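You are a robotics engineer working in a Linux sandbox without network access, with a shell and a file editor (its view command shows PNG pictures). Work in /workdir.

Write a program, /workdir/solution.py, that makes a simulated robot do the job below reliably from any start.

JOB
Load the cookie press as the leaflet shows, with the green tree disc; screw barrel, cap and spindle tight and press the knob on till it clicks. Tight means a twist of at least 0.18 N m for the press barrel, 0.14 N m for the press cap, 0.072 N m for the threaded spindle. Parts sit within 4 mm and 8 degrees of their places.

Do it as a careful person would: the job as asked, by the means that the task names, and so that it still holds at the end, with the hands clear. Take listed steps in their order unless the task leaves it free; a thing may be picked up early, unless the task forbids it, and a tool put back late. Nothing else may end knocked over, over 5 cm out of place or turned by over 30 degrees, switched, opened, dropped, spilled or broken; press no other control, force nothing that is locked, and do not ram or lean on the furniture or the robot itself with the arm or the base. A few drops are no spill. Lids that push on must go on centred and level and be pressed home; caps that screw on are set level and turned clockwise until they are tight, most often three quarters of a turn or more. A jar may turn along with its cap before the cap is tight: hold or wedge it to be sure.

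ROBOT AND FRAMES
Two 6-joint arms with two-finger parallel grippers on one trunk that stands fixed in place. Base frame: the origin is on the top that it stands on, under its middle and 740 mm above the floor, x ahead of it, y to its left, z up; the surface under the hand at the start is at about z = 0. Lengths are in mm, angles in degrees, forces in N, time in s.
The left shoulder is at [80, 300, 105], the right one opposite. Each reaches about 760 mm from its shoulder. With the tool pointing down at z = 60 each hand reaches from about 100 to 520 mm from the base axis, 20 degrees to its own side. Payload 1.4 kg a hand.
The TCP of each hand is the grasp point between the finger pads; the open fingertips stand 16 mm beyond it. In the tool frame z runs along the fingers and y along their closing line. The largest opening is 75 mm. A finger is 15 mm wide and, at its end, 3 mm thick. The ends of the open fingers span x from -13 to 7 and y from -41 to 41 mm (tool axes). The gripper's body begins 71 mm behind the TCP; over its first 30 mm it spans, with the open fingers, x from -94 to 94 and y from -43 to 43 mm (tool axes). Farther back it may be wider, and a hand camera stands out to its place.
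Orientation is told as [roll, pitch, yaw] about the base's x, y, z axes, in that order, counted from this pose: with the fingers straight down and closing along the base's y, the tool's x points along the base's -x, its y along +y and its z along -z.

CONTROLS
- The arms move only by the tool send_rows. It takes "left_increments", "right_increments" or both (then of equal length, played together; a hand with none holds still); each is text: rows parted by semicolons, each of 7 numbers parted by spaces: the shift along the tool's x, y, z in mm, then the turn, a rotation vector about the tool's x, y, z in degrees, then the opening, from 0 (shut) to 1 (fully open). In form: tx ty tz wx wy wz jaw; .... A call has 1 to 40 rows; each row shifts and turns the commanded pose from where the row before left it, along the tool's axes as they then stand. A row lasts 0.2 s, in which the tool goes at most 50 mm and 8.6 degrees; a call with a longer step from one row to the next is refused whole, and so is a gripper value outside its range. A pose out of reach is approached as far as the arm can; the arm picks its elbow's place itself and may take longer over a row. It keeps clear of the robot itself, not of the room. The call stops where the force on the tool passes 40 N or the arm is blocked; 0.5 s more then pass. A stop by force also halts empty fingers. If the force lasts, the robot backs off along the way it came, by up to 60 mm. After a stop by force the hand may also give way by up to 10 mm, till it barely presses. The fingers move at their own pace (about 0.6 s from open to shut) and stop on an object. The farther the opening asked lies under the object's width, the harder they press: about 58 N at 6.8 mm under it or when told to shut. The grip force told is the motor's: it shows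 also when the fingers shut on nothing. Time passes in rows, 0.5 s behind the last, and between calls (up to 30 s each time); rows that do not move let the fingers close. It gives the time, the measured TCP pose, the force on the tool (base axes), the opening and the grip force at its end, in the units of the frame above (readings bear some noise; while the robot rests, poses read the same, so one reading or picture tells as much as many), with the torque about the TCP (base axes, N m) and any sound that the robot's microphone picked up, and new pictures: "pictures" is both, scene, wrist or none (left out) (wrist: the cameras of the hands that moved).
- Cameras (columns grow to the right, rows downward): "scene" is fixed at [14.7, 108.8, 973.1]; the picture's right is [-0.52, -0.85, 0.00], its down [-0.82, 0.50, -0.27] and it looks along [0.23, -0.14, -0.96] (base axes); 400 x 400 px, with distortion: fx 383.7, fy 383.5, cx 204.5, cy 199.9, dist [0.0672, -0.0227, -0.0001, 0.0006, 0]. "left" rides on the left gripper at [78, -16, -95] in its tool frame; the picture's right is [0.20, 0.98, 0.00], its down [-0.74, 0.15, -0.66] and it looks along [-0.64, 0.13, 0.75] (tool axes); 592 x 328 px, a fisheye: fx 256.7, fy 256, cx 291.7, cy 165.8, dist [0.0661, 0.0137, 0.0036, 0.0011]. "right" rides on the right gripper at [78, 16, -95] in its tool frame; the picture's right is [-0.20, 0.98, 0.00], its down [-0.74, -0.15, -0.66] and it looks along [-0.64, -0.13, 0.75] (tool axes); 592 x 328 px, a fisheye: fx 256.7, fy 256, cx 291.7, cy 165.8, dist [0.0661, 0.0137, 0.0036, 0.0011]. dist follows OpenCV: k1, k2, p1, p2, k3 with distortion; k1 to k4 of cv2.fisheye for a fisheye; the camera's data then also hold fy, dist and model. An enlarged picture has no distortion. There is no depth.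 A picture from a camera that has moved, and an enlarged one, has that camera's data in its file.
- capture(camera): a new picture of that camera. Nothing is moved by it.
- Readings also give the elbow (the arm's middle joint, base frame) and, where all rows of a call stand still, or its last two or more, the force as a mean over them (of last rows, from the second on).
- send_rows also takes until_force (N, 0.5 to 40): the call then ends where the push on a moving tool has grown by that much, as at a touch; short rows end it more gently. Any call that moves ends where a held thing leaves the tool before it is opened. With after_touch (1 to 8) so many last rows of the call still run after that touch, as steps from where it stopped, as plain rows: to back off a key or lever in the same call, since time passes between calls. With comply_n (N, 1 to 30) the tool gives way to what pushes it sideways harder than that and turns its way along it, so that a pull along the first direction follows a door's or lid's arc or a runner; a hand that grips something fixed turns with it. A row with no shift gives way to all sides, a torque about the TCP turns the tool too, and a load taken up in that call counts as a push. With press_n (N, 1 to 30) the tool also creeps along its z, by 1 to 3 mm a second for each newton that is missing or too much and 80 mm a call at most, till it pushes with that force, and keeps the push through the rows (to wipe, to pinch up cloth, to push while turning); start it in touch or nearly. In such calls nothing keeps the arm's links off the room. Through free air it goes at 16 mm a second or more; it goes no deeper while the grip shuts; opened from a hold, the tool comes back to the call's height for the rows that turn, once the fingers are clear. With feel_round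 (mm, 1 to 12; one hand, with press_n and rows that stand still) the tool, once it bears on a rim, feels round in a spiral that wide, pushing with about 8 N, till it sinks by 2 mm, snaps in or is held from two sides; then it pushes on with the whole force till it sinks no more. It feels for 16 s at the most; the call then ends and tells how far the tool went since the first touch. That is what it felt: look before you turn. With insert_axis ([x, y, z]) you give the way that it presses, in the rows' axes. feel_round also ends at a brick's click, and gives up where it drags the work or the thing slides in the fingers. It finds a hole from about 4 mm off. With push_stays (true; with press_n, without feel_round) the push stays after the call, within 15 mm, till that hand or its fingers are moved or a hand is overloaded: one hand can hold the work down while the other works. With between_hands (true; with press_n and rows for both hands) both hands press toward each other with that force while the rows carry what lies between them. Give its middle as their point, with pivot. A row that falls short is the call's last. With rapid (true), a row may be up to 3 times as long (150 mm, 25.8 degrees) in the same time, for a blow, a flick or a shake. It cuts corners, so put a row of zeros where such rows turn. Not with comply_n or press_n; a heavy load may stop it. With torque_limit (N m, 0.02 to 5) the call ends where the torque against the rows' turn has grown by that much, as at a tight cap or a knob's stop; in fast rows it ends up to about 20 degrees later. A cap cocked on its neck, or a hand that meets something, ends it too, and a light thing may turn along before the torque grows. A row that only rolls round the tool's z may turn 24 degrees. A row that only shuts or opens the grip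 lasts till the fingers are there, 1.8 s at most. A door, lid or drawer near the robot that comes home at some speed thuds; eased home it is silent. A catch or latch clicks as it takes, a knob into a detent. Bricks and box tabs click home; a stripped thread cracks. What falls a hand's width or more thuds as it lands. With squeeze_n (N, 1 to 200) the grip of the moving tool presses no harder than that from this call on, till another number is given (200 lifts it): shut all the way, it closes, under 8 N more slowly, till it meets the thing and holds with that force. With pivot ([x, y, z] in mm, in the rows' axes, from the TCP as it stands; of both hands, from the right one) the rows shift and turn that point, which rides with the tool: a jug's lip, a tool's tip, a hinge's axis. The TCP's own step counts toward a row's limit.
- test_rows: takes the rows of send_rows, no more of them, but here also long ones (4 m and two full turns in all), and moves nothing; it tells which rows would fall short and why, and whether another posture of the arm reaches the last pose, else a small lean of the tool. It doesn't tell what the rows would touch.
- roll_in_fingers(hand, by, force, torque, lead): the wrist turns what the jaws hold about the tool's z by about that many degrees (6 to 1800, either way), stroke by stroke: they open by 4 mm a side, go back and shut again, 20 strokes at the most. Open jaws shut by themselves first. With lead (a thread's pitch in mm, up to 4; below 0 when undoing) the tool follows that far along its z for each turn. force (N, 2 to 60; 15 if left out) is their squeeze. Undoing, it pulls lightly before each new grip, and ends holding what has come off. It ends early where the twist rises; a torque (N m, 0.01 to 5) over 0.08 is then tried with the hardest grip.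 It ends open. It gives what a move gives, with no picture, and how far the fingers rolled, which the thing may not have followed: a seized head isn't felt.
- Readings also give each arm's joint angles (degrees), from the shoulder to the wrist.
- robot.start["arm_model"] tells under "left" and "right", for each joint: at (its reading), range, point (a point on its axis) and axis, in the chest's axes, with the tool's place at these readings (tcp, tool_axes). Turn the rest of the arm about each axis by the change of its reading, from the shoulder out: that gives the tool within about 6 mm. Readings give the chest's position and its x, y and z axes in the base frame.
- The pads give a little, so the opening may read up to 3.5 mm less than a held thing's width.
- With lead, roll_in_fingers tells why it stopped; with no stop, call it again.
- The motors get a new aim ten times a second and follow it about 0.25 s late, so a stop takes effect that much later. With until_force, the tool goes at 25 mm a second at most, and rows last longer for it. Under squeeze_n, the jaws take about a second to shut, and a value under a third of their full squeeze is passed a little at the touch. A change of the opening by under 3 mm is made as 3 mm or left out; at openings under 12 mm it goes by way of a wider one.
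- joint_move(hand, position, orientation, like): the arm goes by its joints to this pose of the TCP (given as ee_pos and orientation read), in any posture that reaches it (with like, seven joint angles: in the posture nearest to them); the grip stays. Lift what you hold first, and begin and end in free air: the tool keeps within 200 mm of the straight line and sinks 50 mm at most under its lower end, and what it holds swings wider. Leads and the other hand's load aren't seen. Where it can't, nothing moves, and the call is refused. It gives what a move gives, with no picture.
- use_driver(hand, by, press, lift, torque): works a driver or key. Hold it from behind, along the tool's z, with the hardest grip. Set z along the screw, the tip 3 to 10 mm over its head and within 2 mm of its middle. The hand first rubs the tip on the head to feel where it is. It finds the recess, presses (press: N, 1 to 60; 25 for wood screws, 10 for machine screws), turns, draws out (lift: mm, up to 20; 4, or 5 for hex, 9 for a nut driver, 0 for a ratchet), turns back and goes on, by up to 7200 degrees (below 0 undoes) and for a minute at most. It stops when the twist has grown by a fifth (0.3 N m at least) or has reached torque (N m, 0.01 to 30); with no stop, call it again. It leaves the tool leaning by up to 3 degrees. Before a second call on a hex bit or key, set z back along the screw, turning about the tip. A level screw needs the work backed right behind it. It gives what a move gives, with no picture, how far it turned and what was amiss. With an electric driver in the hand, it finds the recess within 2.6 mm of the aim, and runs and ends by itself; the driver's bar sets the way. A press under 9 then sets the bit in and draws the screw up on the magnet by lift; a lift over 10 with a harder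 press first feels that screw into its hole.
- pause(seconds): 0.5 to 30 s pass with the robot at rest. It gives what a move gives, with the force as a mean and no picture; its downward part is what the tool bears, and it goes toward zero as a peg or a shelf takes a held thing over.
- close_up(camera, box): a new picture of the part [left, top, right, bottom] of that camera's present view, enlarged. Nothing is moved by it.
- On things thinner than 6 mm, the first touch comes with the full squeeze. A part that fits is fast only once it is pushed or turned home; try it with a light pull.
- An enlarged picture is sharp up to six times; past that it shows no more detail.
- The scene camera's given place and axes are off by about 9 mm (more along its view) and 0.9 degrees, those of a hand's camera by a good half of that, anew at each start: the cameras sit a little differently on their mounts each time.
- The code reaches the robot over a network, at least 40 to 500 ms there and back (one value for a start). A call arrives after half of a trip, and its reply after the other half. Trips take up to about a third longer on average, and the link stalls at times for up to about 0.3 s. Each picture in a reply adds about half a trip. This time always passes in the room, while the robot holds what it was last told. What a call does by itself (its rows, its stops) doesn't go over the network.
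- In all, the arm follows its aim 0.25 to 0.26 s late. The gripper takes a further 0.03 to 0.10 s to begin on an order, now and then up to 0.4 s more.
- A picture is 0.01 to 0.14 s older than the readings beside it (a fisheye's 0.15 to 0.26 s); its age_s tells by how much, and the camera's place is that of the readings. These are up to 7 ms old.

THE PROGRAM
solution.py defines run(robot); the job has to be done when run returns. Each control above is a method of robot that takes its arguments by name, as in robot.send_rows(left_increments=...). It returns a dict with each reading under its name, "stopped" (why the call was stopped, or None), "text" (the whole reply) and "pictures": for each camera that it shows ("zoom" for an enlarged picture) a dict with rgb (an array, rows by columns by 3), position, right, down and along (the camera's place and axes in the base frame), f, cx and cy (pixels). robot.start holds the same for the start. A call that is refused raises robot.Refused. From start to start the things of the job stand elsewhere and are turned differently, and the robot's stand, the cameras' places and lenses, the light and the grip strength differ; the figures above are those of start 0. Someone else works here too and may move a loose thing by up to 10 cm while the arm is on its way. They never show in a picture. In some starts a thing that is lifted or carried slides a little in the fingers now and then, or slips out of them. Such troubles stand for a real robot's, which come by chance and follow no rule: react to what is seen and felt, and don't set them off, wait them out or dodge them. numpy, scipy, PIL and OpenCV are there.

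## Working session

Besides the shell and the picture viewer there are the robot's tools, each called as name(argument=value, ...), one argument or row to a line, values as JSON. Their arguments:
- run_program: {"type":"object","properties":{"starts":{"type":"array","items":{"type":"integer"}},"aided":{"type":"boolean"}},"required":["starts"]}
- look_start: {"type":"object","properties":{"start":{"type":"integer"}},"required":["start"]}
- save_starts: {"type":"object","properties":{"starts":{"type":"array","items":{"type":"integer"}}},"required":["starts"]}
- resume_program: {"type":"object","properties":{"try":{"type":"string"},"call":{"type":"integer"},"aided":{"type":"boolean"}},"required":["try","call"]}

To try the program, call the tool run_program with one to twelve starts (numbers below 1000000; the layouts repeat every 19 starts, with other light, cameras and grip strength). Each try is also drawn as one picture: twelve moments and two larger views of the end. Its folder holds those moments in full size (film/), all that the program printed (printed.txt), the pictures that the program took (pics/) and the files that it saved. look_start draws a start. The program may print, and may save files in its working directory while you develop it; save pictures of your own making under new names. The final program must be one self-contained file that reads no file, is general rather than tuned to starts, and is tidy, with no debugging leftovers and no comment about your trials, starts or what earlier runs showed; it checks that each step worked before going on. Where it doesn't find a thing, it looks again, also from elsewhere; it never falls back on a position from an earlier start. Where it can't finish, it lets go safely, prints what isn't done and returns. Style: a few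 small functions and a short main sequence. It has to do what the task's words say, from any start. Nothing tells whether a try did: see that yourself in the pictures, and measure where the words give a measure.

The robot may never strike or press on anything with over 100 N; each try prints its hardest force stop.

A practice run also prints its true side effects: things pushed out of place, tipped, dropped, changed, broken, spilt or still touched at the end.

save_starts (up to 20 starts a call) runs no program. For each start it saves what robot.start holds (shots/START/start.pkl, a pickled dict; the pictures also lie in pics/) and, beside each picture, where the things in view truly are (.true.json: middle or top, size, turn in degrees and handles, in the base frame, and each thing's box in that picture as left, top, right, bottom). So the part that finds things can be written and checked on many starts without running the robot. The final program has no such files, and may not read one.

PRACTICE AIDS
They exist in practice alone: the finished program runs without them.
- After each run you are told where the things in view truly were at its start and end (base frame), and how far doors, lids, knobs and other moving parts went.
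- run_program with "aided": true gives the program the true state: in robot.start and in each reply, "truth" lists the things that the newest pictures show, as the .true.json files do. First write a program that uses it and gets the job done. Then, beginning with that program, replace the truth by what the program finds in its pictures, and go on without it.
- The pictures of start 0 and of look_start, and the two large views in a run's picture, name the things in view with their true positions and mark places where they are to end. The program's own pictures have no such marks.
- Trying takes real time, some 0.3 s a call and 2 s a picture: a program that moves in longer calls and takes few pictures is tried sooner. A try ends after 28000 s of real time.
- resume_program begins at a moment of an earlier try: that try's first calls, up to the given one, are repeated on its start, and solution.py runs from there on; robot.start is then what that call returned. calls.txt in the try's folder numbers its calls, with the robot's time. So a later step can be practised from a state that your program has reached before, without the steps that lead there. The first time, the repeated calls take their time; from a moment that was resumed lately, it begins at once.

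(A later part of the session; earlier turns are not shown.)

```bash
cd /workdir; cat src/d_arm.py src/m_survey.py src/n_look.py
```

```text
# ---------------------------------------------------------------- arms

STIFFNESS = np.array([350, 350, 350, 10, 10, 10])           # of the joints, N m a radian
FRICTION = np.array([0.07, 0.23, 0.19, 0.4, 0.48, 0.52])    # how far a moving joint trails its motor
WOBBLE = np.outer(np.repeat([*np.geomspace(2, 0.5, 12) * (-1) ** np.arange(12), 0], 2), FRICTION)
OPEN, LIMB = 75, 45         # the widest opening, and the radius of an arm


class Arm:
    """One arm. Its poses are true ones: the joint offsets are taken off on the way to the motors."""

    def __init__(self, robot, name, table):
        self.robot, self.name, self.table, self.side = robot, name, table, 1 if name == "left" else -1
        self.links = Linkage(robot.start["arm_model"][name], np.array(robot.start["chest position"]))
        self.offsets, self.lead = np.zeros((2, 6))
        self.opening, self.parked, self.clicked = OPEN, False, False
        self.load = self.hold = None        # the held part and its frame in the tool's
        self.grasp = self.source = None     # the grip's width on it, and its frame where it was taken
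        self.fumbles = 0                    # how often putting it in has gone wrong
        self.other = self.shun = None       # the other arm, and balls round where it is or will be
        self.read(robot.start)
        self.order, self.goal, self.lens = self.reading, self.q, robot.start["pictures"][name]
        self.mount = self.told_mount = np.linalg.inv(self.reading) @ camera_pose(self.lens)

    def read(self, reply):
        def value(key):
            return np.array(reply[f"{self.name}_{key}"])
        axes = Rotation.from_euler("xyz", value("orientation"), degrees=True).as_matrix() @ HANGING
        self.reply, self.width, self.moment = reply, float(value("grip_width")), value("moment")
        self.slack = value("finger_force") < 1.2
        self.force = value("mean force" if f"{self.name}_mean force" in reply else "force")
        self.note(pose(value("ee_pos"), axes))

    def note(self, reading):
        self.reading, self.q = reading, self.links.inverse(reading)[0]
        self.tool = self.links.forward(self.q + self.offsets)[0]
        if self.load:
            self.load.frame = self.tool @ self.hold

    @property
    def aim(self):
        """Where the tool is meant to be."""
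        return self.links.forward(self.goal + self.offsets)[0]

    @property
    def span(self):
        """The opening that the fingers need room for."""
        return max(self.width, self.opening)

    def joints(self, goals):
        """The motor angles for true poses, and their room to the joints' ends."""
        q, room = self.links.inverse(goals)
        q = q - self.offsets
        ends = np.minimum(q - self.links.limits[:, 0], self.links.limits[:, 1] - q).min(-1)
        return q, np.where(room > -90, ends, room)

    def rows(self, postures):
        """The rows that lead through motor angles, each with the pose that it orders."""
        for order in self.links.forward(np.clip(postures, *(self.links.limits + [1, -1]).T))[0]:
            pieces = 2
            while pieces > 1:
                step = np.linalg.inv(self.order) @ order
                shift, twist = step[:3, 3], turn_of(step[:3, :3])
                pieces = int(max(norm(shift) / 45, norm(twist) / 8)) + 1
                self.order = self.order @ pose(shift / pieces, turn(twist / pieces))
                values = (*shift / pieces, *twist / pieces, self.opening / OPEN)
                yield " ".join(f"{value:.3f}" for value in values), self.order

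    def send(self, postures, **options):
        """Sends motor angles as rows, and sees to it that the arm got there with its load."""
        rows, orders = zip(*self.rows(postures))
        for first in range(0, len(rows), 40):
            self.read(self.robot.send_rows(**{f"{self.name}_increments": ";".join(rows[first:first + 40])}, **options))
            self.clicked |= "snap" in self.reply["text"] or "click" in self.reply["text"]
            short = np.linalg.inv(self.reading) @ orders[first:first + 40][-1]
            far = norm(short[:3, 3]) > 30 or norm(turn_of(short[:3, :3])) > 15
            fault = self.reply["stopped"] or (far and "out of reach" in self.reply["text"] and "out of reach")
            if fault:
                self.order, self.goal, self.lead = self.reading, self.q, np.zeros(6)
            if self.load and (self.slack or self.width < max(self.grasp - 8, 4)):
                self.slip(fault)
            if fault:
                raise Trouble(f"the {self.name} arm was stopped ({fault})")

    def slip(self, stopped):
        """Notes that the load has left the fingers, unless they have caught it by its thin top."""
        part = self.load
        if stopped or self.slack or self.width < 4 or abs(self.width - part.girth(part.height - 4)) > 3:
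            self.load = None
            raise Missing(part.name)
        self.hold, self.grasp = self.hold @ pose(-12 * UP), self.width
        self.note(self.reading)

    def move(self, postures=(), rest=0, push=0.0, **options):
        """Follows postures, leading each joint by what friction and a downward push take from it."""
        postures = list(postures) or [self.goal]
        postures = np.array(postures + postures[-1:] * rest)
        tool, points, axes = self.links.forward(postures + self.offsets)
        torques = np.cross(axes, tool[:, None, :3, 3] - points) @ -UP * np.reshape(push, (-1, 1)) / 1000
        orders = postures + np.degrees(torques / STIFFNESS)
        for order, posture in zip(orders, postures):
            self.lead = np.where(np.abs(posture - self.goal) > 0.03, FRICTION * np.sign(posture - self.goal), self.lead)
            order += self.lead
            self.goal = posture
        self.send(orders, **options)

    def settle(self, tolerance, tries=2):
        """Closes in on the goal. A dying wobble leaves each joint in the middle of its friction's play."""
        for _ in range(tries):
            miss = self.goal - self.q
            if norm(self.aim[:3, 3] - self.tool[:3, 3]) < tolerance and np.abs(miss).max() < 0.6 * tolerance:
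                return
            sag = miss - np.clip(miss, -np.abs(self.lead), np.abs(self.lead))
            self.order = self.links.forward(self.links.inverse(self.order)[0] - 0.7 * sag)[0]
            self.lead = np.zeros(6)
            self.send(self.goal + WOBBLE)

    def paced(self, path, pace):
        """Postures along path(0..1), no farther apart than pace mm and 6 degrees."""
        tools = self.links.forward(path(np.linspace(0, 1, 13)[:, None]))[0]
        steps = np.linalg.inv(tools[:-1]) @ tools[1:]
        rows = 12 * max(norm(steps[:, :3, 3]).max() / pace, norm(turn_of(steps[:, :3, :3])).max() / 6)
        return path(np.linspace(0, 1, int(rows) + 2)[1:, None])

    def line(self, goal, pace):
        """Postures to a pose, straight in space."""
        start = self.aim
        shift, twist = goal[:3, 3] - start[:3, 3], turn_of(goal[:3, :3] @ start[:3, :3].T)
        return self.paced(
            lambda t: self.joints(pose(start[:3, 3] + t * shift, turn(t * twist) @ start[:3, :3]))[0], pace)

    def gap(self, points, but=()):
        """How far points keep from the things on the table and from the other arm."""
        gap, middles = self.table.gap(points, [self.load, *but]), self.shun[:, :3]
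        near = np.all((points > middles.min(0) - 130) & (points < middles.max(0) + 130), -1)
        gap[near] = np.minimum(gap[near], (cdist(points[near], middles) - self.shun[:, 3]).min(-1))
        return gap

    def limbs(self, q, first=2):
        """The joints from the elbow or another one on, and points between them."""
        joints = self.links.forward(q + self.offsets)[1][..., first:, :]
        inner, outer = joints[..., :-1, :], joints[..., 1:, :]
        return np.concatenate([joints, (2 * inner + outer) / 3, (inner + 2 * outer) / 3], -2)

    def outreach(self, q):
        """How far the wrist keeps ahead of the shoulder's upright axis, over which the arm would flip."""
        _, joints, axes = self.links.forward(q)
        return np.sum((joints[..., 5, :] - joints[..., 0, :]) * np.cross(axes[..., 1, :], UP), -1) - 55

    def bulk(self, q, sink=0):
        """Balls round the arm in a posture, but for its fingers' ends, with room for it to sink."""
        balls, tool = hand_balls(self.span, self.side), self.links.forward(q + self.offsets)[0]
        balls = np.r_[np.c_[carry(tool, balls[:, :3]), balls[:, 3]][balls[:, 3] > 9],
                      np.pad(self.limbs(q, 1), ((0, 0), (0, 1)), constant_values=LIMB)]
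        return np.concatenate([balls + [0, 0, -down, 14] for down in np.linspace(0, sink, int(sink / 30 + 1.9))])

    def clearance(self, q, width, but=(), ground=None):
        """How far the hand, its load and the forearm keep from everything.

        With a ground under them, the fingers' ends and the load count as needing less room.
        """
        balls = hand_balls(width, self.side)
        if self.load:
            along = np.linspace(0, self.load.height, 6)[:, None, None] * UP
            rim = turn(np.arange(0, 360, 45)[:, None] * UP) @ X * self.load.radius
            balls = np.r_[balls, np.pad(carry(self.hold, (along + rim).reshape(-1, 3)), ((0, 0), (0, 1)))]
        middles = carry(self.links.forward(q + self.offsets)[0], balls[:, :3])
        ends = (balls[:, 2] > -30) & (ground is not None)
        floor = np.where(ends, (ground or 0) - 4, self.table.floor)
        gaps = np.minimum(self.gap(middles, but), middles[..., 2] - floor) - balls[:, 3]
        return np.min([np.where(ends, 2 * gaps + 3, gaps).min(-1), self.gap(self.limbs(q)).min(-1) - LIMB,
                       self.outreach(q)], 0)

    def ease(self, tools, width, but=(), ground=None):
        """How well the arm can stand at each pose: the least of its room in the joints and to things."""
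        q, room = self.joints(tools)
        return np.minimum(room, self.clearance(q, width, but, ground)) + 0.03 * np.minimum(room, 60)

    def route(self, goal):
        """Postures that lead to a pose round everything on the table."""
        end, room = self.joints(goal)
        if room < -2:
            raise Trouble(f"the {self.name} arm can't reach there")
        ends = np.array([self.goal, end])
        share = np.linspace(0, 1, 14)[:, None]
        at_ends = self.clearance(ends, self.span)[:, None] - 2
        spread = np.linspace(0, 1, 1500)[:, None] * [25, 25, 25, 30, 25, 25]
        vias = ends.mean(0) + spread * np.random.default_rng(0).normal(size=spread.shape)
        vias = vias[np.all((vias > self.links.limits[:, 0] + 3) & (vias < self.links.limits[:, 1] - 3), -1)]
        for margin, batch in itertools.product((18, 8), np.array_split(vias, [1, *range(10, len(vias), 40)])):
            legs = ends[:, None] + share * (batch[:, None, None] - ends[:, None])
            need = np.minimum(margin, at_ends + (2 * margin - 6) * share.T)
            free = np.all(self.clearance(legs, self.span) > need, axis=(1, 2))
            if free.any():
                stops = [ends[0], batch[free.argmax()], ends[1]]
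                return np.concatenate([self.paced(lambda t: a + t * (b - a), 30) for a, b in zip(stops, stops[1:])])
        raise Trouble(f"the {self.name} arm finds no free way")

    def travel(self, goal):
        self.parked = False
        self.move(self.route(goal), rest=2)
        self.settle(3)

    def glide(self, goal, pace=8):
        self.move(self.line(goal, pace), rest=2)

    def retreat(self):
        """Backs out along the fingers till they have room to open."""
        ways = np.arange(30, 90, 10)
        tools = pose(-np.outer(ways, self.aim[:3, 2])) @ self.aim
        self.glide(tools[np.argmax(np.minimum(self.ease(tools, OPEN), 16) - ways / 20)])
        self.opening = OPEN

    def jaws(self, opening, rest=2, **options):
        self.opening = min(opening, OPEN)
        self.move(rest=rest, **options)

    def view(self, picture):
        self.note(camera_pose(picture) @ np.linalg.inv(self.told_mount))
        return View(self, picture)

    def zoom(self, points, margin=12):
        """An enlarged picture of the part of the view that holds these points."""
        pixels = View(self, self.lens).project(points)
        middle, half = (pixels.max(0) + pixels.min(0)) / 2, np.ptp(pixels, axis=0).max() / 2 + margin
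        size = np.array(self.lens["rgb"].shape[1::-1])
        half = min(max(half, 45), size.min() / 2)
        middle = np.clip(middle, half, size - half)
        box = [int(v) for v in (*(middle - half), *(middle + half))]
        return self.view(self.robot.close_up(camera=self.name, box=box)["pictures"]["zoom"])


# ---------------------------------------------------------------- survey

# For the left arm, mirrored for the right: the tool's x, y, z, yaw, pitch and lean.
LOOKOUTS = [(320, 300, 160, 0, 0, 0), (210, 330, 165, -80, 5, 12), (215, 280, 160, -10, 3, 0),
            (250, 130, 160, -20, 0, 0), (220, 30, 170, -100, 5, 25), (160, 80, 270, -45, 35, 0),
            (220, 160, 190, 0, 40, -30), (260, 330, 270, -55, 35, 25)]
PARKING = (200, 450, 280, 50, 35, 0)


def station(arm, x, y, z, yaw, pitch, lean):
    return pose([x, y * arm.side, z], facing(yaw * arm.side, pitch, lean * arm.side))


def park(arms):
    """Takes arms out of the way. Each plans its next move as if the other were parked too."""
    for arm in arms:
        if not arm.parked:
            arm.shun = arm.other.bulk(arm.other.q)
            arm.travel(station(arm, *PARKING))
        arm.parked, arm.shun = True, arm.other.bulk(arm.other.joints(station(arm.other, *PARKING))[0])


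def tour(arm, attempt):
    """Pictures from an arm's lookouts. These shift from one attempt to the next, and rise over what is in the way."""
    views, random = [], np.random.default_rng(attempt)
    for lookout in LOOKOUTS:
        lookout = lookout + min(attempt, 1) * random.uniform(-1, 1, 6) * [25, 25, 0, 15, 0, 0]
        for rise in (0, 50, 100):
            tool = station(arm, *lookout + rise * np.array([0, 0, 1, 0, 0.25, 0]))
            if arm.joints(tool)[1] > 1 and arm.clearance(arm.joints(tool)[0], arm.width) > 15:
                arm.travel(tool)
                views.append(arm.view(arm.robot.capture(camera=arm.name)["pictures"][arm.name]))
                break
    park([arm])
    return views


def chart(table, views, but=(), missed=None):
    """Maps the parts that lie about. One that the views hardly show stays where it was, unless it was missed there."""
    votes, known = colour_votes(views, table), table.parts
    table.parts = {part.name: part for part in but if part} if known and known["ring"] in but else {}
    for name in COLOURS:
        part = known.get(name) or Part(name)
        before = part.frame
        if part not in but and find(table, part, views, votes) < 0.14 and before is not None and name != missed:
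            part.frame = before
        part.confirmed = name == missed and norm(part.middle - carry(before, part.height / 2 * UP)) < 10
        table.parts[name] = part
        for stand, (owner, level) in zip(table.stands, (("disc", POST), ("spindle", BOARD))):
            upright = abs(part.axis[2]) > 0.95 and abs(outline([part])[:, 2].min() - level - 3) < 8
            if name == owner and part not in but and (upright or before is None):
                stand.frame = pose(part.middle * [1, 1, 0])
        if name == "ring":
            table.press = table.press or [part]
            table.stack(part.middle, part.height / 2)
            table.top = part.at(0)[2]
    table.floor = BOARD


def first_survey(arms, table):
    views = []
    for arm, other in itertools.permutations(arms):
        arm.other, arm.shun = other, other.bulk(other.q)
        arm.glide(pose([-10, 0, 150 - arm.aim[2, 3]]) @ arm.aim, 12)
        views += tour(arm, 0)
    calibrate(arms, views)
    table.leaflet = find_leaflet(views)
    chart(table, views)


def search(arms, table, name):
    """Surveys the table anew for a missing thing, well clear of where a missing press may stand."""
    fixtures = table.fixtures
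    if name == "press":
        top = max(outline(table.press)[:, 2])
        table.fixtures = fixtures + [pillar("unknown", table.press[0].at(0), 120, top)]
    table.floor = TALLEST
    try:
        park(arms)
        views = [view for arm in arms for view in tour(arm, table.failures)]
    finally:
        table.fixtures, table.floor = fixtures, BOARD
    placed = [arm.load for arm in arms] + table.press[int(name == "press"):]
    chart(table, views, placed, "ring" if name == "press" else name)


# ---------------------------------------------------------------- looking closely

Vantage = namedtuple("Vantage", "score arm tool")


def vantages(arms, parts, points, way, slant):
    """Poses for a hand's camera to see points of some parts from, at a slant to a direction, the best first."""
    middle, distance = (points.max(0) + points.min(0)) / 2, 125 + 0.7 * np.ptp(points, axis=0).max()
    frames, options = pose(middle, facing(*grid(YAWS[::2], np.arange(-20, 61, 10), (-25, 0, 25)))), []
    for arm, back in itertools.product(arms, (0, 50, 100)):
        view = View(arm, arm.lens)
        spot = arm.mount[:3, 3] * [1, 0, 1] + (distance + back) * turn((-12 if arm.load else -28) * Y) @ UP
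        tools = frames @ pose(-spot)
        lines = (tools @ arm.mount)[:, :3, 3] - middle
        off = np.abs(angle(lines, way) - slant)
        tools, lines, off = tools[off < 25], lines[off < 25], off[off < 25]
        free = arm.table.gap(middle + lines[:, None] * np.linspace(0.2, 1, 9)[:, None], [arm.load, *parts]).min(-1)
        score = np.minimum(np.minimum(arm.ease(tools, arm.span), free + 2), 20) - off / 2.5 - effort(arm, tools)
        score -= 25 * (1 - view.clear(view.project(carry(view.tool @ np.linalg.inv(tools), points[::4]))).mean(-1))
        options += map(Vantage, score - 4 * arm.parked - back / 20, itertools.repeat(arm), tools)
    return sorted(options, key=lambda option: -option.score)


def effort(arm, tools):
    """What it costs to turn the hand to each pose. After a failure chance adds to it, so that others get a turn."""
    chance = np.random.default_rng(arm.table.failures).uniform(0, 2 * min(arm.table.failures, 2), len(tools))
    return 0.015 * norm(turn_of(tools[:, :3, :3] @ arm.tool[:3, :3].T)) + chance


def go(arm, tool):
    """Takes one hand to a pose, with the other out of its way."""
    park([arm.other])
    arm.travel(tool)


def find_near(part, view, shift, tilt, others, least):
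    """Fits a part to an enlarged picture as it should stand, or else leaning any way."""
    start, middle = part.frame, part.middle
    for lean in [np.zeros(3), *(20 * turn(YAWS[::10, None] * part.axis) @ start[:3, 0])]:
        part.frame = swing(middle, lean) @ start
        if sight([part], [view], shift, tilt, pose(middle), others, least):
            return
    part.frame = start
    raise Missing(part.name)


def find_exactly(arm, part):
    view = arm.zoom(outline([part]), 30)
    find_near(part, view, (3, 3, 1.8), 3, arm.table.around(part), FAINTLY if part.confirmed else SURELY)


def find_press(table, views, height, but):
    """Finds the press without one part in enlarged pictures, most exactly about a height."""
    table.stack(np.append(table.press[0].at(0)[:2], table.top), 0)
    seen = sight(table.shell(but), views, (2.5, 2.5, 1.2), (0.4, 0.4, 0), table.seat(height), [but, *table.press])
    table.stack(table.press[0].at(height), height)
    table.top += 0.2 * np.clip(table.press[0].at(0)[2] - table.top, -2, 2)
    return seen


def rim_edge(part, view, radius, height):
    """How marked an edge there is at a radius of the barrel's end, once that end is fitted to the view."""
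    fit([part], [view], 1.5, (1, 1, 0), part.frame @ pose(height * UP))
    radii = np.arange(20, 24, 0.1)
    pixels = view.project(part.circle(radii, height))
    tones = cv2.remap(view.tones, pixels.astype(np.float32), None, cv2.INTER_LINEAR)
    steps = norm(np.gradient(ndimage.uniform_filter1d(tones, 3, 0), axis=0)) * view.clear(pixels).all(0)
    return (steps / (steps.max(0) + 0.01)).mean(1)[np.abs(radii - radius) < 0.25].max()


def right_way(arm, part):
    """Whether the barrel's top is where it is thought to be. That end alone is chamfered inside."""
    start, view = part.frame, arm.zoom(part.circle(part.radius, part.height))
    chamfered = rim_edge(part, view, 21.8, part.height)
    part.reverse()
    plain = rim_edge(part, view, 21, 0)
    part.frame = start
    return chamfered > plain


def tell_ends(arms, part):
    """Finds the barrel's foot, which alone takes the ring's thread."""
    foot, top = (vantages(arms, [part], part.circle(part.radius, height), way, 32)[0]
                 for height, way in ((0, -part.axis), (part.height, part.axis)))
    if foot.score > top.score:
        top = foot
        part.reverse()
    go(top.arm, top.tool)
    find_exactly(top.arm, part)
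    if not right_way(top.arm, part):
        part.reverse()


def astray(table, part, height):
    """How far a part's foot is beside the press's axis, how far above a height, and how much it leans."""
    offset = part.at(0) - table.seat(height)[:3, 3]
    return norm(offset[:2]), offset[2], angle(part.axis, UP)


def at_press(table, part):
    return norm((part.middle - table.press[0].middle)[:2]) < 15


def colours(view, points):
    """The red, green and blue of those points that lie in the picture and beside the fingers."""
    columns, rows = np.rint(view.project(points)[view.clear(view.project(points))]).astype(int).T
    return view.rgb[rows, columns].T


def colour_shows(view, part, press):
    """Whether the disc or the dough lies in the press. The walls mirror them, so colour tells more than edges."""
    if part.name == "disc":
        rim, floor = (colours(view, press[0].circle(*circle)) for circle in ((26, 22), (19, 12)))
        return np.sum(rim[1] > rim[0]) <= 0.03 * rim.shape[1] and np.sum(floor[1] > floor[0]) > floor.shape[1] / 2
    top = part.circle(np.array([5, 10, 15]), part.height).reshape(-1, 3)
    red = colours(view, top[~press[-1].hides(top, view.eye)])[0]
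    return np.sum(red > 0.55 * np.median(view.rgb[..., 0])) > 0.7 * len(red)


def inspect(arms, table, part):
    """Checks that a part which the hand has left rests in the press. If not, it no longer counts to it."""
    place = PLACES[part.name]
    _, arm, tool = vantages(arms, table.press, outline(table.press), UP, place.slant)[0]
    go(arm, tool)
    view = arm.zoom(outline(table.press))
    if not find_press(table, [view], place.rim, part) and not table.press[0].confirmed:
        raise Missing("press")
    table.press[0].confirmed = False
    table.press.remove(part)
    if part.name not in ("disc", "dough"):
        find_near(part, view, (1, 1, 2), 0.5 if part.name in INNER else 2, table.press, FAINTLY)
    elif not colour_shows(view, part, table.press):
        raise Missing(part.name)
    aside, above, lean = astray(table, part, place.rest)
    if part.name == "barrel" and above < -2.6 and not right_way(arm, part):
        part.reverse()
        raise Trouble("the barrel is upside down")
    if aside > 4.5 or above > 4 or lean > 6:
        raise Trouble(f"the {part.name} sits {above:.0f} mm high, {aside:.0f} mm aside and {lean:.0f} degrees askew")
    table.add(part, part.level)
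```

```bash
cd /workdir; cat harness.py lg.sh; cat solution.py
```

```text
"""dev wrapper round core.run: logs steps, fits and truth"""
from off import *
import builtins
def pack(v):
    d={k:x for k,x in v.__dict__.items() if k not in ('tones','arm','other','rgb','fingers')}
    d['jpg']=cv2.imencode('.jpg',v.rgb,[1,95,cv2.IMWRITE_JPEG_SAMPLING_FACTOR,cv2.IMWRITE_JPEG_SAMPLING_FACTOR_444])[1]; d['mask']=cv2.imencode('.png',v.fingers.astype(np.uint8))[1]; return d
def unpack(f):
    vs,before,shift,tilt,pivot,others,more,caller,T,after=pickle.load(open(f,'rb')); views=[]
    for d in vs:
        v=View.__new__(View); v.__dict__.update(d); v.rgb=cv2.imdecode(d['jpg'],1); v.fingers=cv2.imdecode(d['mask'],0)>0; views.append(v)
    parts=[Part(n,frame=f) for n,f,_ in before]
    for p,b in zip(parts,before): p.dent=b[2]
    return types.SimpleNamespace(parts=parts,views=views,shift=shift,tilt=tilt,pivot=pivot,others=[Part(n,frame=f) for n,f in others],more=more,caller=caller,T=T,after=after)
LIMIT=[99]
class Enough(BaseException): pass
def install(robot,pics=True):
    st=types.SimpleNamespace(bad=0,n=0,table=None,arms=None)
    def T(n):
        t=robot.truth
        if n not in t or 'ring' not in t: return ''
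        r=np.array(t['ring']['centre'],float); c=np.array(t[n]['centre'],float)
        return f"| T {c-r*[1,1,0] if norm((c-r)[:2])<30 and n!='ring' else c} t{t[n]['tilt']:.0f} y{t[n]['yaw']:.0f}"
    plain=core.sight; pm=core.match; last=[]
    def match(*a):
        m=pm(*a); last.append(round(float(m),2)); return m
    core.match=match
    def sight(parts,views,shift,tilt,pivot,others,*more):
        p=parts[0]; c0=p.middle; a0=p.axis; last.clear(); before=[(b.name,b.frame,b.dent) for b in parts]; ok=plain(parts,views,shift,tilt,pivot,others,*more); st.n+=1; name=f'f{robot.n:03d}_{st.n:03d}_{p.name}'
        if pics: pickle.dump(([pack(v) for v in views],before,shift,tilt,pivot,[(b.name,b.frame) for b in others if b.name.split()[-1] in SECTIONS and b not in parts],more,sys._getframe(1).f_code.co_name,robot.truth,p.frame),open(name+'.pkl','wb'))
        if pics: cv2.imwrite(name+'.jpg',np.hstack([draw(v,parts,others=others) for v in views]),[1,85])
        log('  fit',name,sys._getframe(1).f_code.co_name,'' if ok else 'FAILED',last,'at',np.round(p.at(0),1),'moved',np.round(p.middle-c0,1),'tilt',round(angle(p.axis,UP),1),'by',round(angle(p.axis,a0),1),T(p.name)); return ok
    core.sight=sight
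    def wrap(name,before=None,after=None):
        f=getattr(core,name)
        def g(*a,**k):
            if before: log('>>',name,robot.n,before(*a,**k))
            r=f(*a,**k)
            if after: log('<<',name,after(r,*a,**k))
            return r
        setattr(core,name,g)
    pitch=lambda h:round(np.degrees(np.arctan2(-h[0,2],-h[2,2])))
    wrap('stance',None,lambda r,arms,p,aside:f'{r.arm.name} score {r.score:.1f} pitch {pitch(np.linalg.inv(r.tool))} aside {aside}' if r.arm else f'none score 0 pitch - aside {aside}')
    wrap('best_turner',None,lambda r,arms,p,g:f'{r[0].name} pitch {pitch(r[1])} span {core.free_turn(r[0],p,r[1])[1]}')
    wrap('vantages',None,lambda r,*a:f'{r[0].arm.name} score {r[0].score:.1f}')
    enter=core.Watcher.__enter__
    def wenter(w):
        enter(w); line=(w.arm.aim@w.arm.mount)[:3,3]-w.table.press[0].at(w.rim)
        log('<< watcher',w.arm.name,'NONE' if w.arm.parked else f'dist {norm(line):.0f} slant {angle(line,UP):.0f} ease {float(w.arm.ease(w.arm.aim,OPEN)):.0f} side {90-abs(90-angle(line*[1,1,0],w.holder.tool[:3,1]*[1,1,0])):.0f}'); return w
    core.Watcher.__enter__=wenter
    wrap('rim_edge',None,lambda r,p,v,rad,h:f'{rad} {r:.2f}')
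    wrap('tell_ends',None,lambda r,a,p:f'axis {np.round(p.axis,2)} {T(p.name)}')
    wrap('lay_aside',lambda a:a.load.name)
    wrap('withdraw',lambda a:a.name)
    wrap('take',None,lambda r,a,p,**k:f'{r.name} w {r.width} {T(p.name)}')
    wrap('colour_shows',None,lambda r,*a:r)
    wrap('astray',None,lambda r,tb,p,h:f'{np.round(r,1)} {T(p.name)}')
    wrap('stroke',None,lambda r,arm,p,h,s,sp,f:f'{s-r:.0f} deg {np.array(p.twists[-6:])} base {np.median(p.twists[:15]):.2f} {T("ring")} {T(p.name)}')
    wrap('search',lambda a,t,n:n)
    wrap('put_in',lambda a:a.load.name+' '+a.name)
    def chart(r,tb,views,*a):
        pickle.dump(([freeze(v) for v in views],robot.start,tb),open(f'survey{robot.n}.pkl','wb'))
        return ' '.join(f'{n} {np.round(p.middle)} t{angle(p.axis,UP):.0f}' for n,p in tb.parts.items())
    wrap('chart',None,chart); wrap('find',None,lambda r,t,p,*a:f'{p.name} {r:.2f}')
    def begin(arms,tb,part):
        if pics: mark(robot,arms,tb,'at_'+part.name)
        return part.name.upper()+f' cpu {time.process_time():.0f}'
    wrap('assemble',begin,lambda r,a,t,p:T(p.name))
    look=core.Watcher.look
    def wlook(w):
        r=look(w); a=w.part.at(0)-w.table.seat(0)[:3,3]; log('<< look',r,'est',np.round(a,1),'drift',np.round(carry(w.drift,w.part.at(0))-w.part.at(0),1),T(w.part.name)); return r
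    core.Watcher.look=wlook
    def pr(*a):
        builtins.print(*a); log('!!',*a)
        if str(a[0]).startswith('Stopped'): log(traceback.format_exc())
        if not str(a[0]).startswith('The '): st.bad+=1
        if st.bad>=LIMIT[0]: raise Enough()
    core.print=pr
def mark(robot,arms,tb,name):
    keep=[(a.robot,a.reply) for a in arms]
    for a in arms: a.robot=None; a.reply=None
    pickle.dump((arms,tb,robot.n,robot.truth),open(f'{name}.pkl','wb'))
    for a,k in zip(arms,keep): a.robot,a.reply=k
def dev_run(robot):
    robot=Spy(robot); install(robot)
    try: core.run(robot)
    except Enough: pass
    except Exception: log(traceback.format_exc()); print(traceback.format_exc()[-900:])
    log('END',robot.n,robot.clock,f'cpu {time.process_time():.0f}')
def dev_resume(robot,path,step,last='knob'):
    robot=Spy(robot); arms,tb,robot.n,robot.truth=pickle.load(open(f'/workdir/runs/{path}/at_{step}.pkl','rb')); install(robot)
    for a in arms: a.robot=robot
    try:
        for n in list(PLACES)[list(PLACES).index(step):list(PLACES).index(last)+1]: core.assemble(arms,tb,tb.parts[n])
        park(arms)
    except Exception: log(traceback.format_exc()); print(traceback.format_exc()[-900:])

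def dev_drops(robot,plan):
    """whole job, but the fingers are opened once per planned part: 'lift' right after the lift, a share for mid-carry"""
    robot=Spy(robot); install(robot); tk=core.take
    def take(arms,part,aside=False):
        arm=tk(arms,part,aside); how=plan.pop(part.name,None)
        if how is None: return arm
        if how!='lift': arm.glide(pose(np.array(how,float))@arm.aim,15)
        log('** DROP',part.name,np.round(part.middle))
        getattr(robot,'send_rows')(**{arm.name+'_increments':';'.join(['0 0 0 0 0 0 %.2f'%min(1,(arm.width+25)/75)]*4)})
        arm.move(rest=8)
        return arm
    core.take=take
    try: core.run(robot)
    except Enough: pass
    except Exception: log(traceback.format_exc()); print(traceback.format_exc()[-900:])
    log('END',robot.n,robot.clock,f'cpu {time.process_time():.0f}')
# lg.sh RUN : compact log
sed "s/TRUTH ring/T/; s/  */ /g; s/\['stops so far[^]]*\]//" runs/$1/log.txt | cut -c1-${2:-200}
import sys; sys.path.insert(0,'/workdir')
from harness import *
LIMIT[0]=4
def run(robot): dev_run(robot)
```

```bash
cd /workdir; cat off.py | head -80; sh lg.sh 035_start68 220 | sed -n '/DOUGH/,$p' | head -60
```

```text
"""offline helpers"""
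from dev import *
import glob, json, types
from mont import mont, scatter
def tru(s): return truth({'truth':json.load(open(f'/workdir/shots/{s%19}/pics/000_scene.true.json'))['things']})
def survey(s):
    f=glob.glob(f'/workdir/runs/00[678]_start{s}/survey.pkl')[0]
    vs,st=pickle.load(open(f,'rb')); rb=types.SimpleNamespace(start=st)
    tb=Table(); arms=[Arm(rb,'left',tb),Arm(rb,'right',tb)]
    return arms,[thaw(d,arms[d['name']=='right']) for d in vs]
def calibrated(s):
    vs,st=pickle.load(open(f'/workdir/cal/{s}.pkl','rb')); rb=types.SimpleNamespace(start=st)
    tb=Table(); arms=[Arm(rb,'left',tb),Arm(rb,'right',tb)]; views=[thaw(d,arms[d['name']=='right']) for d in vs]
    for v in views: v.arm.offsets=v.offsets; v.arm.mount=v.mount
    return arms,views
import os
def ref_table(s,tb):
    P,G=pickle.load(open(f'/workdir/ref/{s}.pkl','rb')); T=tru(s)
    for n in P: tb.parts[n]=Part(n,frame=P[n])
    t=T['leaflet']; R=turn((t['yaw']+90)*UP); foot=np.array(t['centre'])*[1,1,0]-96*R[:,0]
    Rl=R@turn(25*Y); tb.leaflet=(G@pose(foot+Rl@[40,0,146],Rl),np.array([40,210,150]))
    for k in (-62,62): tb.fixtures.append(pillar('disc2',carry(G,(T['disc']['centre']+k*turn(T['disc']['yaw']*UP)@X)*[1,1,0]),24,24))
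    return G
def setup(robot):
    s=int(os.getcwd().split('start')[-1]); robot=Spy(robot)
    vs,st=pickle.load(open(f'/workdir/cal/{s}.pkl','rb')); tb=Table(); now=robot.start; robot.start=st
    arms=[Arm(robot,'left',tb),Arm(robot,'right',tb)]; robot.start=now
    for d in vs: a=arms[d['name']=='right']; a.offsets=d['offsets']; a.mount=d['mount']
    for a in arms: a.read(now); a.order=a.reading; a.goal=a.q
    ref_table(s,tb); watch(robot); return robot,arms,tb

def watch(robot):
    """log every single-view fit with an overlay"""
    plain=core.fit; count=[0]
    def fit(parts,views,*a,**k):
        f0=parts[0].frame.copy(); c0=parts[0].middle; m=plain(parts,views,*a,**k); p=parts[0]
        if len(views)<=2:
            count[0]+=1; name=f'f{robot.n:03d}_{count[0]:02d}_{p.name}'
            cv2.imwrite(name+'.jpg',draw(views[-1],parts,others=k.get('others',a[3] if len(a)>3 else ())),[1,90])
            log('  fit',name,round(m,2),'at',np.round(p.at(0),1),'moved',np.round(p.middle-c0,1),'tilt',round(angle(p.axis,UP),1),'by',round(angle(p.axis,f0[:3,2]),1))
        return m
    core.fit=fit
def rel(robot,*names):
    T=robot.truth; r=np.array(T['ring']['centre'])
    log('  TRUTH ring',r,T['ring']['yaw'],T['ring']['tilt'],*[f"{n} {np.array(T[n]['centre'])-r*[1,1,0]} yaw {T[n]['yaw']} tilt {T[n]['tilt']}" for n in names])

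def mark(robot,arms,tb,name,**extra):
    """checkpoint for resume_program"""
    keep=[(a.robot,a.reply,a.lens) for a in arms]
    for a in arms: a.robot=None; a.reply=None
    pickle.dump((arms,tb,robot.n,robot.truth,extra),open(f'{name}.pkl','wb'))
    for a,k in zip(arms,keep): a.robot,a.reply,a.lens=k
    log('MARK',name,robot.n); print('MARK',name,robot.n)
def resume(robot,path):
    robot=Spy(robot); arms,tb,robot.n,robot.truth,extra=pickle.load(open(f'/workdir/runs/{path}.pkl','rb'))
    for a in arms: a.robot=robot
    watch(robot); return robot,arms,tb
def trace():
    plain=Arm.send
    def send(a,postures,**k):
        r=plain(a,postures,**k); log('      order-q',postures[-1]-a.q,'goal-q',a.goal-a.q,'tcp miss',a.aim[:3,3]-a.tool[:3,3]); return r
    Arm.send=send

def torques():
    plain=Arm.send; f=open('tau.txt','w')
    def send(a,postures,**k):
        r=plain(a,postures,**k); T,P,A=a.links.forward(a.q)
        tau=np.cross(A,T[:3,3]-P)@a.force/1000+A@a.moment
        print(a.robot.n,*np.round(postures[-1]-a.q,3),*np.round(tau,3),file=f,flush=True); return r
    Arm.send=send

def picture(path):
    p=json.load(open(path+'.json')); p['rgb']=cv2.imread(path+'.png')[...,::-1].copy(); return p
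def state(run,step):
    arms,tb,n,tr=pickle.load(open(f'/workdir/runs/{run}/at_{step}.pkl','rb')); return arms,tb
def zooms(run):
    """call number -> picture path"""
    calls=[int(l.split()[0]) for l in open(f'/workdir/runs/{run}/calls.txt') if 'close_up' in l]
    return dict(zip(calls,sorted((f[:-4] for f in glob.glob(f'/workdir/runs/{run}/pics/*_zoom.png')),key=lambda f:int(os.path.basename(f).split('_')[0]))))
>> assemble 203 DOUGH cpu 111
<< stance left score 15.5 pitch 28 aside False
 #204 601.6 l n11 [321.7, 195.3, 124.9] [1.3, -26.9, 0.7] F [3.36, -2.19, 1.97] [0.06, 0.05, 0.05] w 75.0 0.1 
 fit f205_077_dough find_near [0.5, 0.5] at [347.2 182. 9.3] moved [0.7 0.8 1.9] tilt 0.7 by 0.2 | T [346. 193. 47.] t0 y10
 #206 603.7 l n4 [331.0, 196.2, 109.4] [1.2, -26.5, 0.7] F [-0.63, -0.89, 2.73] [0.05, 0.04, 0.03] w 55.0 0.0 
 #207 605.7 l n6 [343.7, 195.0, 83.6] [1.2, -26.5, 0.6] F [-0.69, -0.73, 2.51] [0.06, 0.05, 0.14] w 55.0 0.0 
 #208 611.6 l n26 [343.1, 194.6, 86.1] [1.2, -26.7, 0.6] F [-5.0, 3.0, -1.8] [-0.01, -0.01, -0.02] w 55.0 0.0 
 #209 617.5 l n26 [343.6, 194.8, 85.4] [1.2, -26.9, 0.6] F [4.2, -3.0, 0.4] [-0.03, 0.0, 0.02] w 55.0 0.0 
 #210 620.1 l n7 {'squeeze_n': 6} [343.5, 194.7, 85.3] [1.3, -26.9, 0.5] F [1.58, -0.68, 0.73] [-0.06, -0.04, 0.01] w 31.0 6.9 stopped in row 5 (left hand): the held thing left the tool; the commanded pose is now the mea
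!! dough: the left arm was stopped (stopped in row 5 (left hand): the held thing left the tool; the commanded pose is now the measured one)
>> withdraw 210 left
 #211 622.0 l n6 [343.5, 194.7, 85.3] [1.3, -26.9, 0.5] F [0.27, -0.21, 0.43] [0.01, 0.05, 0.0] w 31.2 6.7 
 #212 623.7 l n4 [343.5, 194.6, 85.3] [1.3, -26.9, 0.5] F [0.29, -0.46, 0.11] [-0.02, 0.0, 0.03] w 43.1 0.1 
 #213 625.5 l n6 [330.1, 194.5, 112.2] [1.0, -26.9, 0.6] F [0.73, 0.97, -3.73] [-0.1, -0.02, -0.07] w 43.1 0.1 
>> withdraw 213 right
<< stance left score 15.5 pitch 28 aside False
 #214 627.2 l n4 [322.6, 192.9, 127.9] [1.6, -27.5, 6.4] F [0.05, 1.07, -3.25] [-0.07, -0.06, -0.09] w 75.0 0.0 
 fit f215_078_dough find_near [0.5, 0.49] at [347. 181.3 9.5] moved [-0.2 -0.8 0.2] tilt 0.5 by 0.2 | T [346. 193. 47.] t0 y10
 #216 629.3 l n4 [329.5, 192.9, 108.5] [2.0, -26.9, 6.2] F [-1.62, 0.06, 1.02] [0.08, 0.06, 0.02] w 57.2 0.1 
 #217 635.2 l n26 [330.3, 193.2, 110.1] [1.7, -27.2, 6.4] F [1.5, -1.2, 0.1] [0.0, -0.03, -0.03] w 54.1 0.1 
 #218 637.0 l n6 [342.6, 193.9, 84.5] [2.0, -27.1, 6.3] F [0.09, -1.32, 2.68] [0.07, 0.02, 0.07] w 54.1 0.1 
 #219 640.0 l n7 {'squeeze_n': 6} [342.9, 193.4, 84.1] [1.8, -27.0, 6.1] F [-3.14, 0.77, 0.44] [0.01, 0.02, 0.01] w 30.4 7.3 stopped in row 4 (left hand): the held thing left the tool; the commanded pose is now the measu
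!! dough: the left arm was stopped (stopped in row 4 (left hand): the held thing left the tool; the commanded pose is now the measured one)
>> withdraw 219 left
 #220 641.9 l n6 [342.9, 193.4, 84.1] [1.8, -27.0, 6.1] F [-0.84, 0.19, -0.4] [0.03, -0.03, 0.06] w 30.4 7.2 
 #221 643.3 l n4 [342.9, 193.4, 84.1] [1.8, -27.0, 6.1] F [-0.17, 0.14, -0.14] [0.02, -0.04, 0.02] w 42.5 0.1 
 #222 645.2 l n6 [330.3, 191.3, 112.7] [1.5, -27.2, 6.1] F [1.87, 0.42, -2.36] [-0.05, -0.01, -0.09] w 42.5 0.1 
>> withdraw 222 right
<< stance left score 15.5 pitch 28 aside False
 #223 646.8 l n4 [321.7, 195.7, 128.7] [1.2, -27.2, -5.4] F [1.37, -1.44, -0.73] [0.03, -0.11, 0.09] w 75.0 0.1 
 fit f224_079_dough find_near [0.52, 0.51] at [348.2 181.1 8.5] moved [ 1.2 -0.2 -1. ] tilt 0.6 by 0.2 | T [346. 192. 47.] t0 y9
 #225 649.1 l n5 [329.8, 197.0, 105.6] [1.6, -26.6, -5.6] F [-0.62, -0.71, 1.99] [0.08, 0.01, 0.06] w 54.1 0.1 
 #226 654.9 l n26 [332.6, 195.8, 109.8] [1.1, -27.1, -5.3] F [-1.1, -0.4, -0.3] [-0.02, -0.04, 0.02] w 54.1 0.0 
 #227 660.8 l n26 [331.3, 195.0, 108.6] [1.4, -26.9, -5.4] F [-3.0, 2.3, -2.0] [0.0, -0.02, 0.0] w 54.1 0.0 
 #228 662.6 l n6 [343.3, 194.1, 83.9] [1.6, -26.8, -5.5] F [-0.49, -0.86, 2.81] [0.08, 0.03, 0.06] w 54.1 0.1 
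 #229 665.6 l n7 {'squeeze_n': 6} [343.7, 193.4, 82.9] [1.3, -26.8, -5.5] F [-1.19, 0.23, 0.57] [0.01, -0.04, 0.02] w 31.2 6.7 stopped in row 6 (left hand): the held thing left the tool; the commanded pose is now the mea
!! dough: the left arm was stopped (stopped in row 6 (left hand): the held thing left the tool; the commanded pose is now the measured one)
>> withdraw 229 left
 #230 667.5 l n6 [343.7, 193.4, 82.9] [1.3, -26.8, -5.5] F [-0.6, 0.44, -0.9] [-0.04, 0.02, 0.02] w 31.2 6.4 
 #231 669.1 l n4 [343.7, 193.5, 82.9] [1.3, -26.8, -5.5] F [-0.17, 0.28, -0.18] [-0.03, -0.02, -0.02] w 43.1 0.0 
 #232 671.0 l n6 [329.3, 195.8, 111.0] [1.1, -26.8, -5.5] F [0.9, 1.08, -3.52] [-0.09, -0.04, -0.06] w 43.1 0.1 
>> withdraw 232 right
<< stance left score 15.5 pitch 28 aside False
 #233 672.6 l n4 [322.1, 200.9, 127.7] [0.8, -27.1, -11.0] F [-0.2, -0.95, -3.29] [0.04, -0.1, 0.06] w 75.0 0.1 
 fit f234_080_dough find_near [0.51, 0.51] at [348.6 180.4 8.5] moved [ 0.3 -0.7 -0. ] tilt 0.6 by 0.0 | T [346. 191. 47.] t0 y9
 #235 674.9 l n5 [330.2, 197.2, 107.5] [1.1, -26.3, -11.4] F [-0.5, -0.51, 1.85] [0.06, 0.03, 0.09] w 54.1 0.0 
 #236 680.7 l n26 [331.2, 196.9, 108.6] [1.0, -26.8, -11.1] F [-1.1, 0.7, -0.9] [0.0, -0.03, 0.0] w 54.1 0.1 
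 #237 682.6 l n6 [342.9, 194.4, 81.8] [1.2, -26.6, -11.1] F [-0.25, -0.4, 2.67] [0.06, 0.07, 0.12] w 54.1 0.0 
 #238 688.5 l n26 [345.3, 193.7, 84.3] [1.0, -27.0, -11.3] F [-1.5, 0.9, -0.5] [-0.02, -0.03, -0.02] w 54.1 0.1 
 #239 691.6 l n7 {'squeeze_n': 6} [345.3, 193.8, 84.3] [1.0, -27.1, -11.3] F [2.46, -0.73, 0.76] [0.02, -0.01, -0.03] w 32.1 0.4 stopped in row 5 (left hand): the held thing left the tool; the commanded pose is now the m
!! dough: the left arm was stopped (stopped in row 5 (left hand): the held thing left the tool; the commanded pose is now the measured one)
END 239 691.6 cpu 115
```

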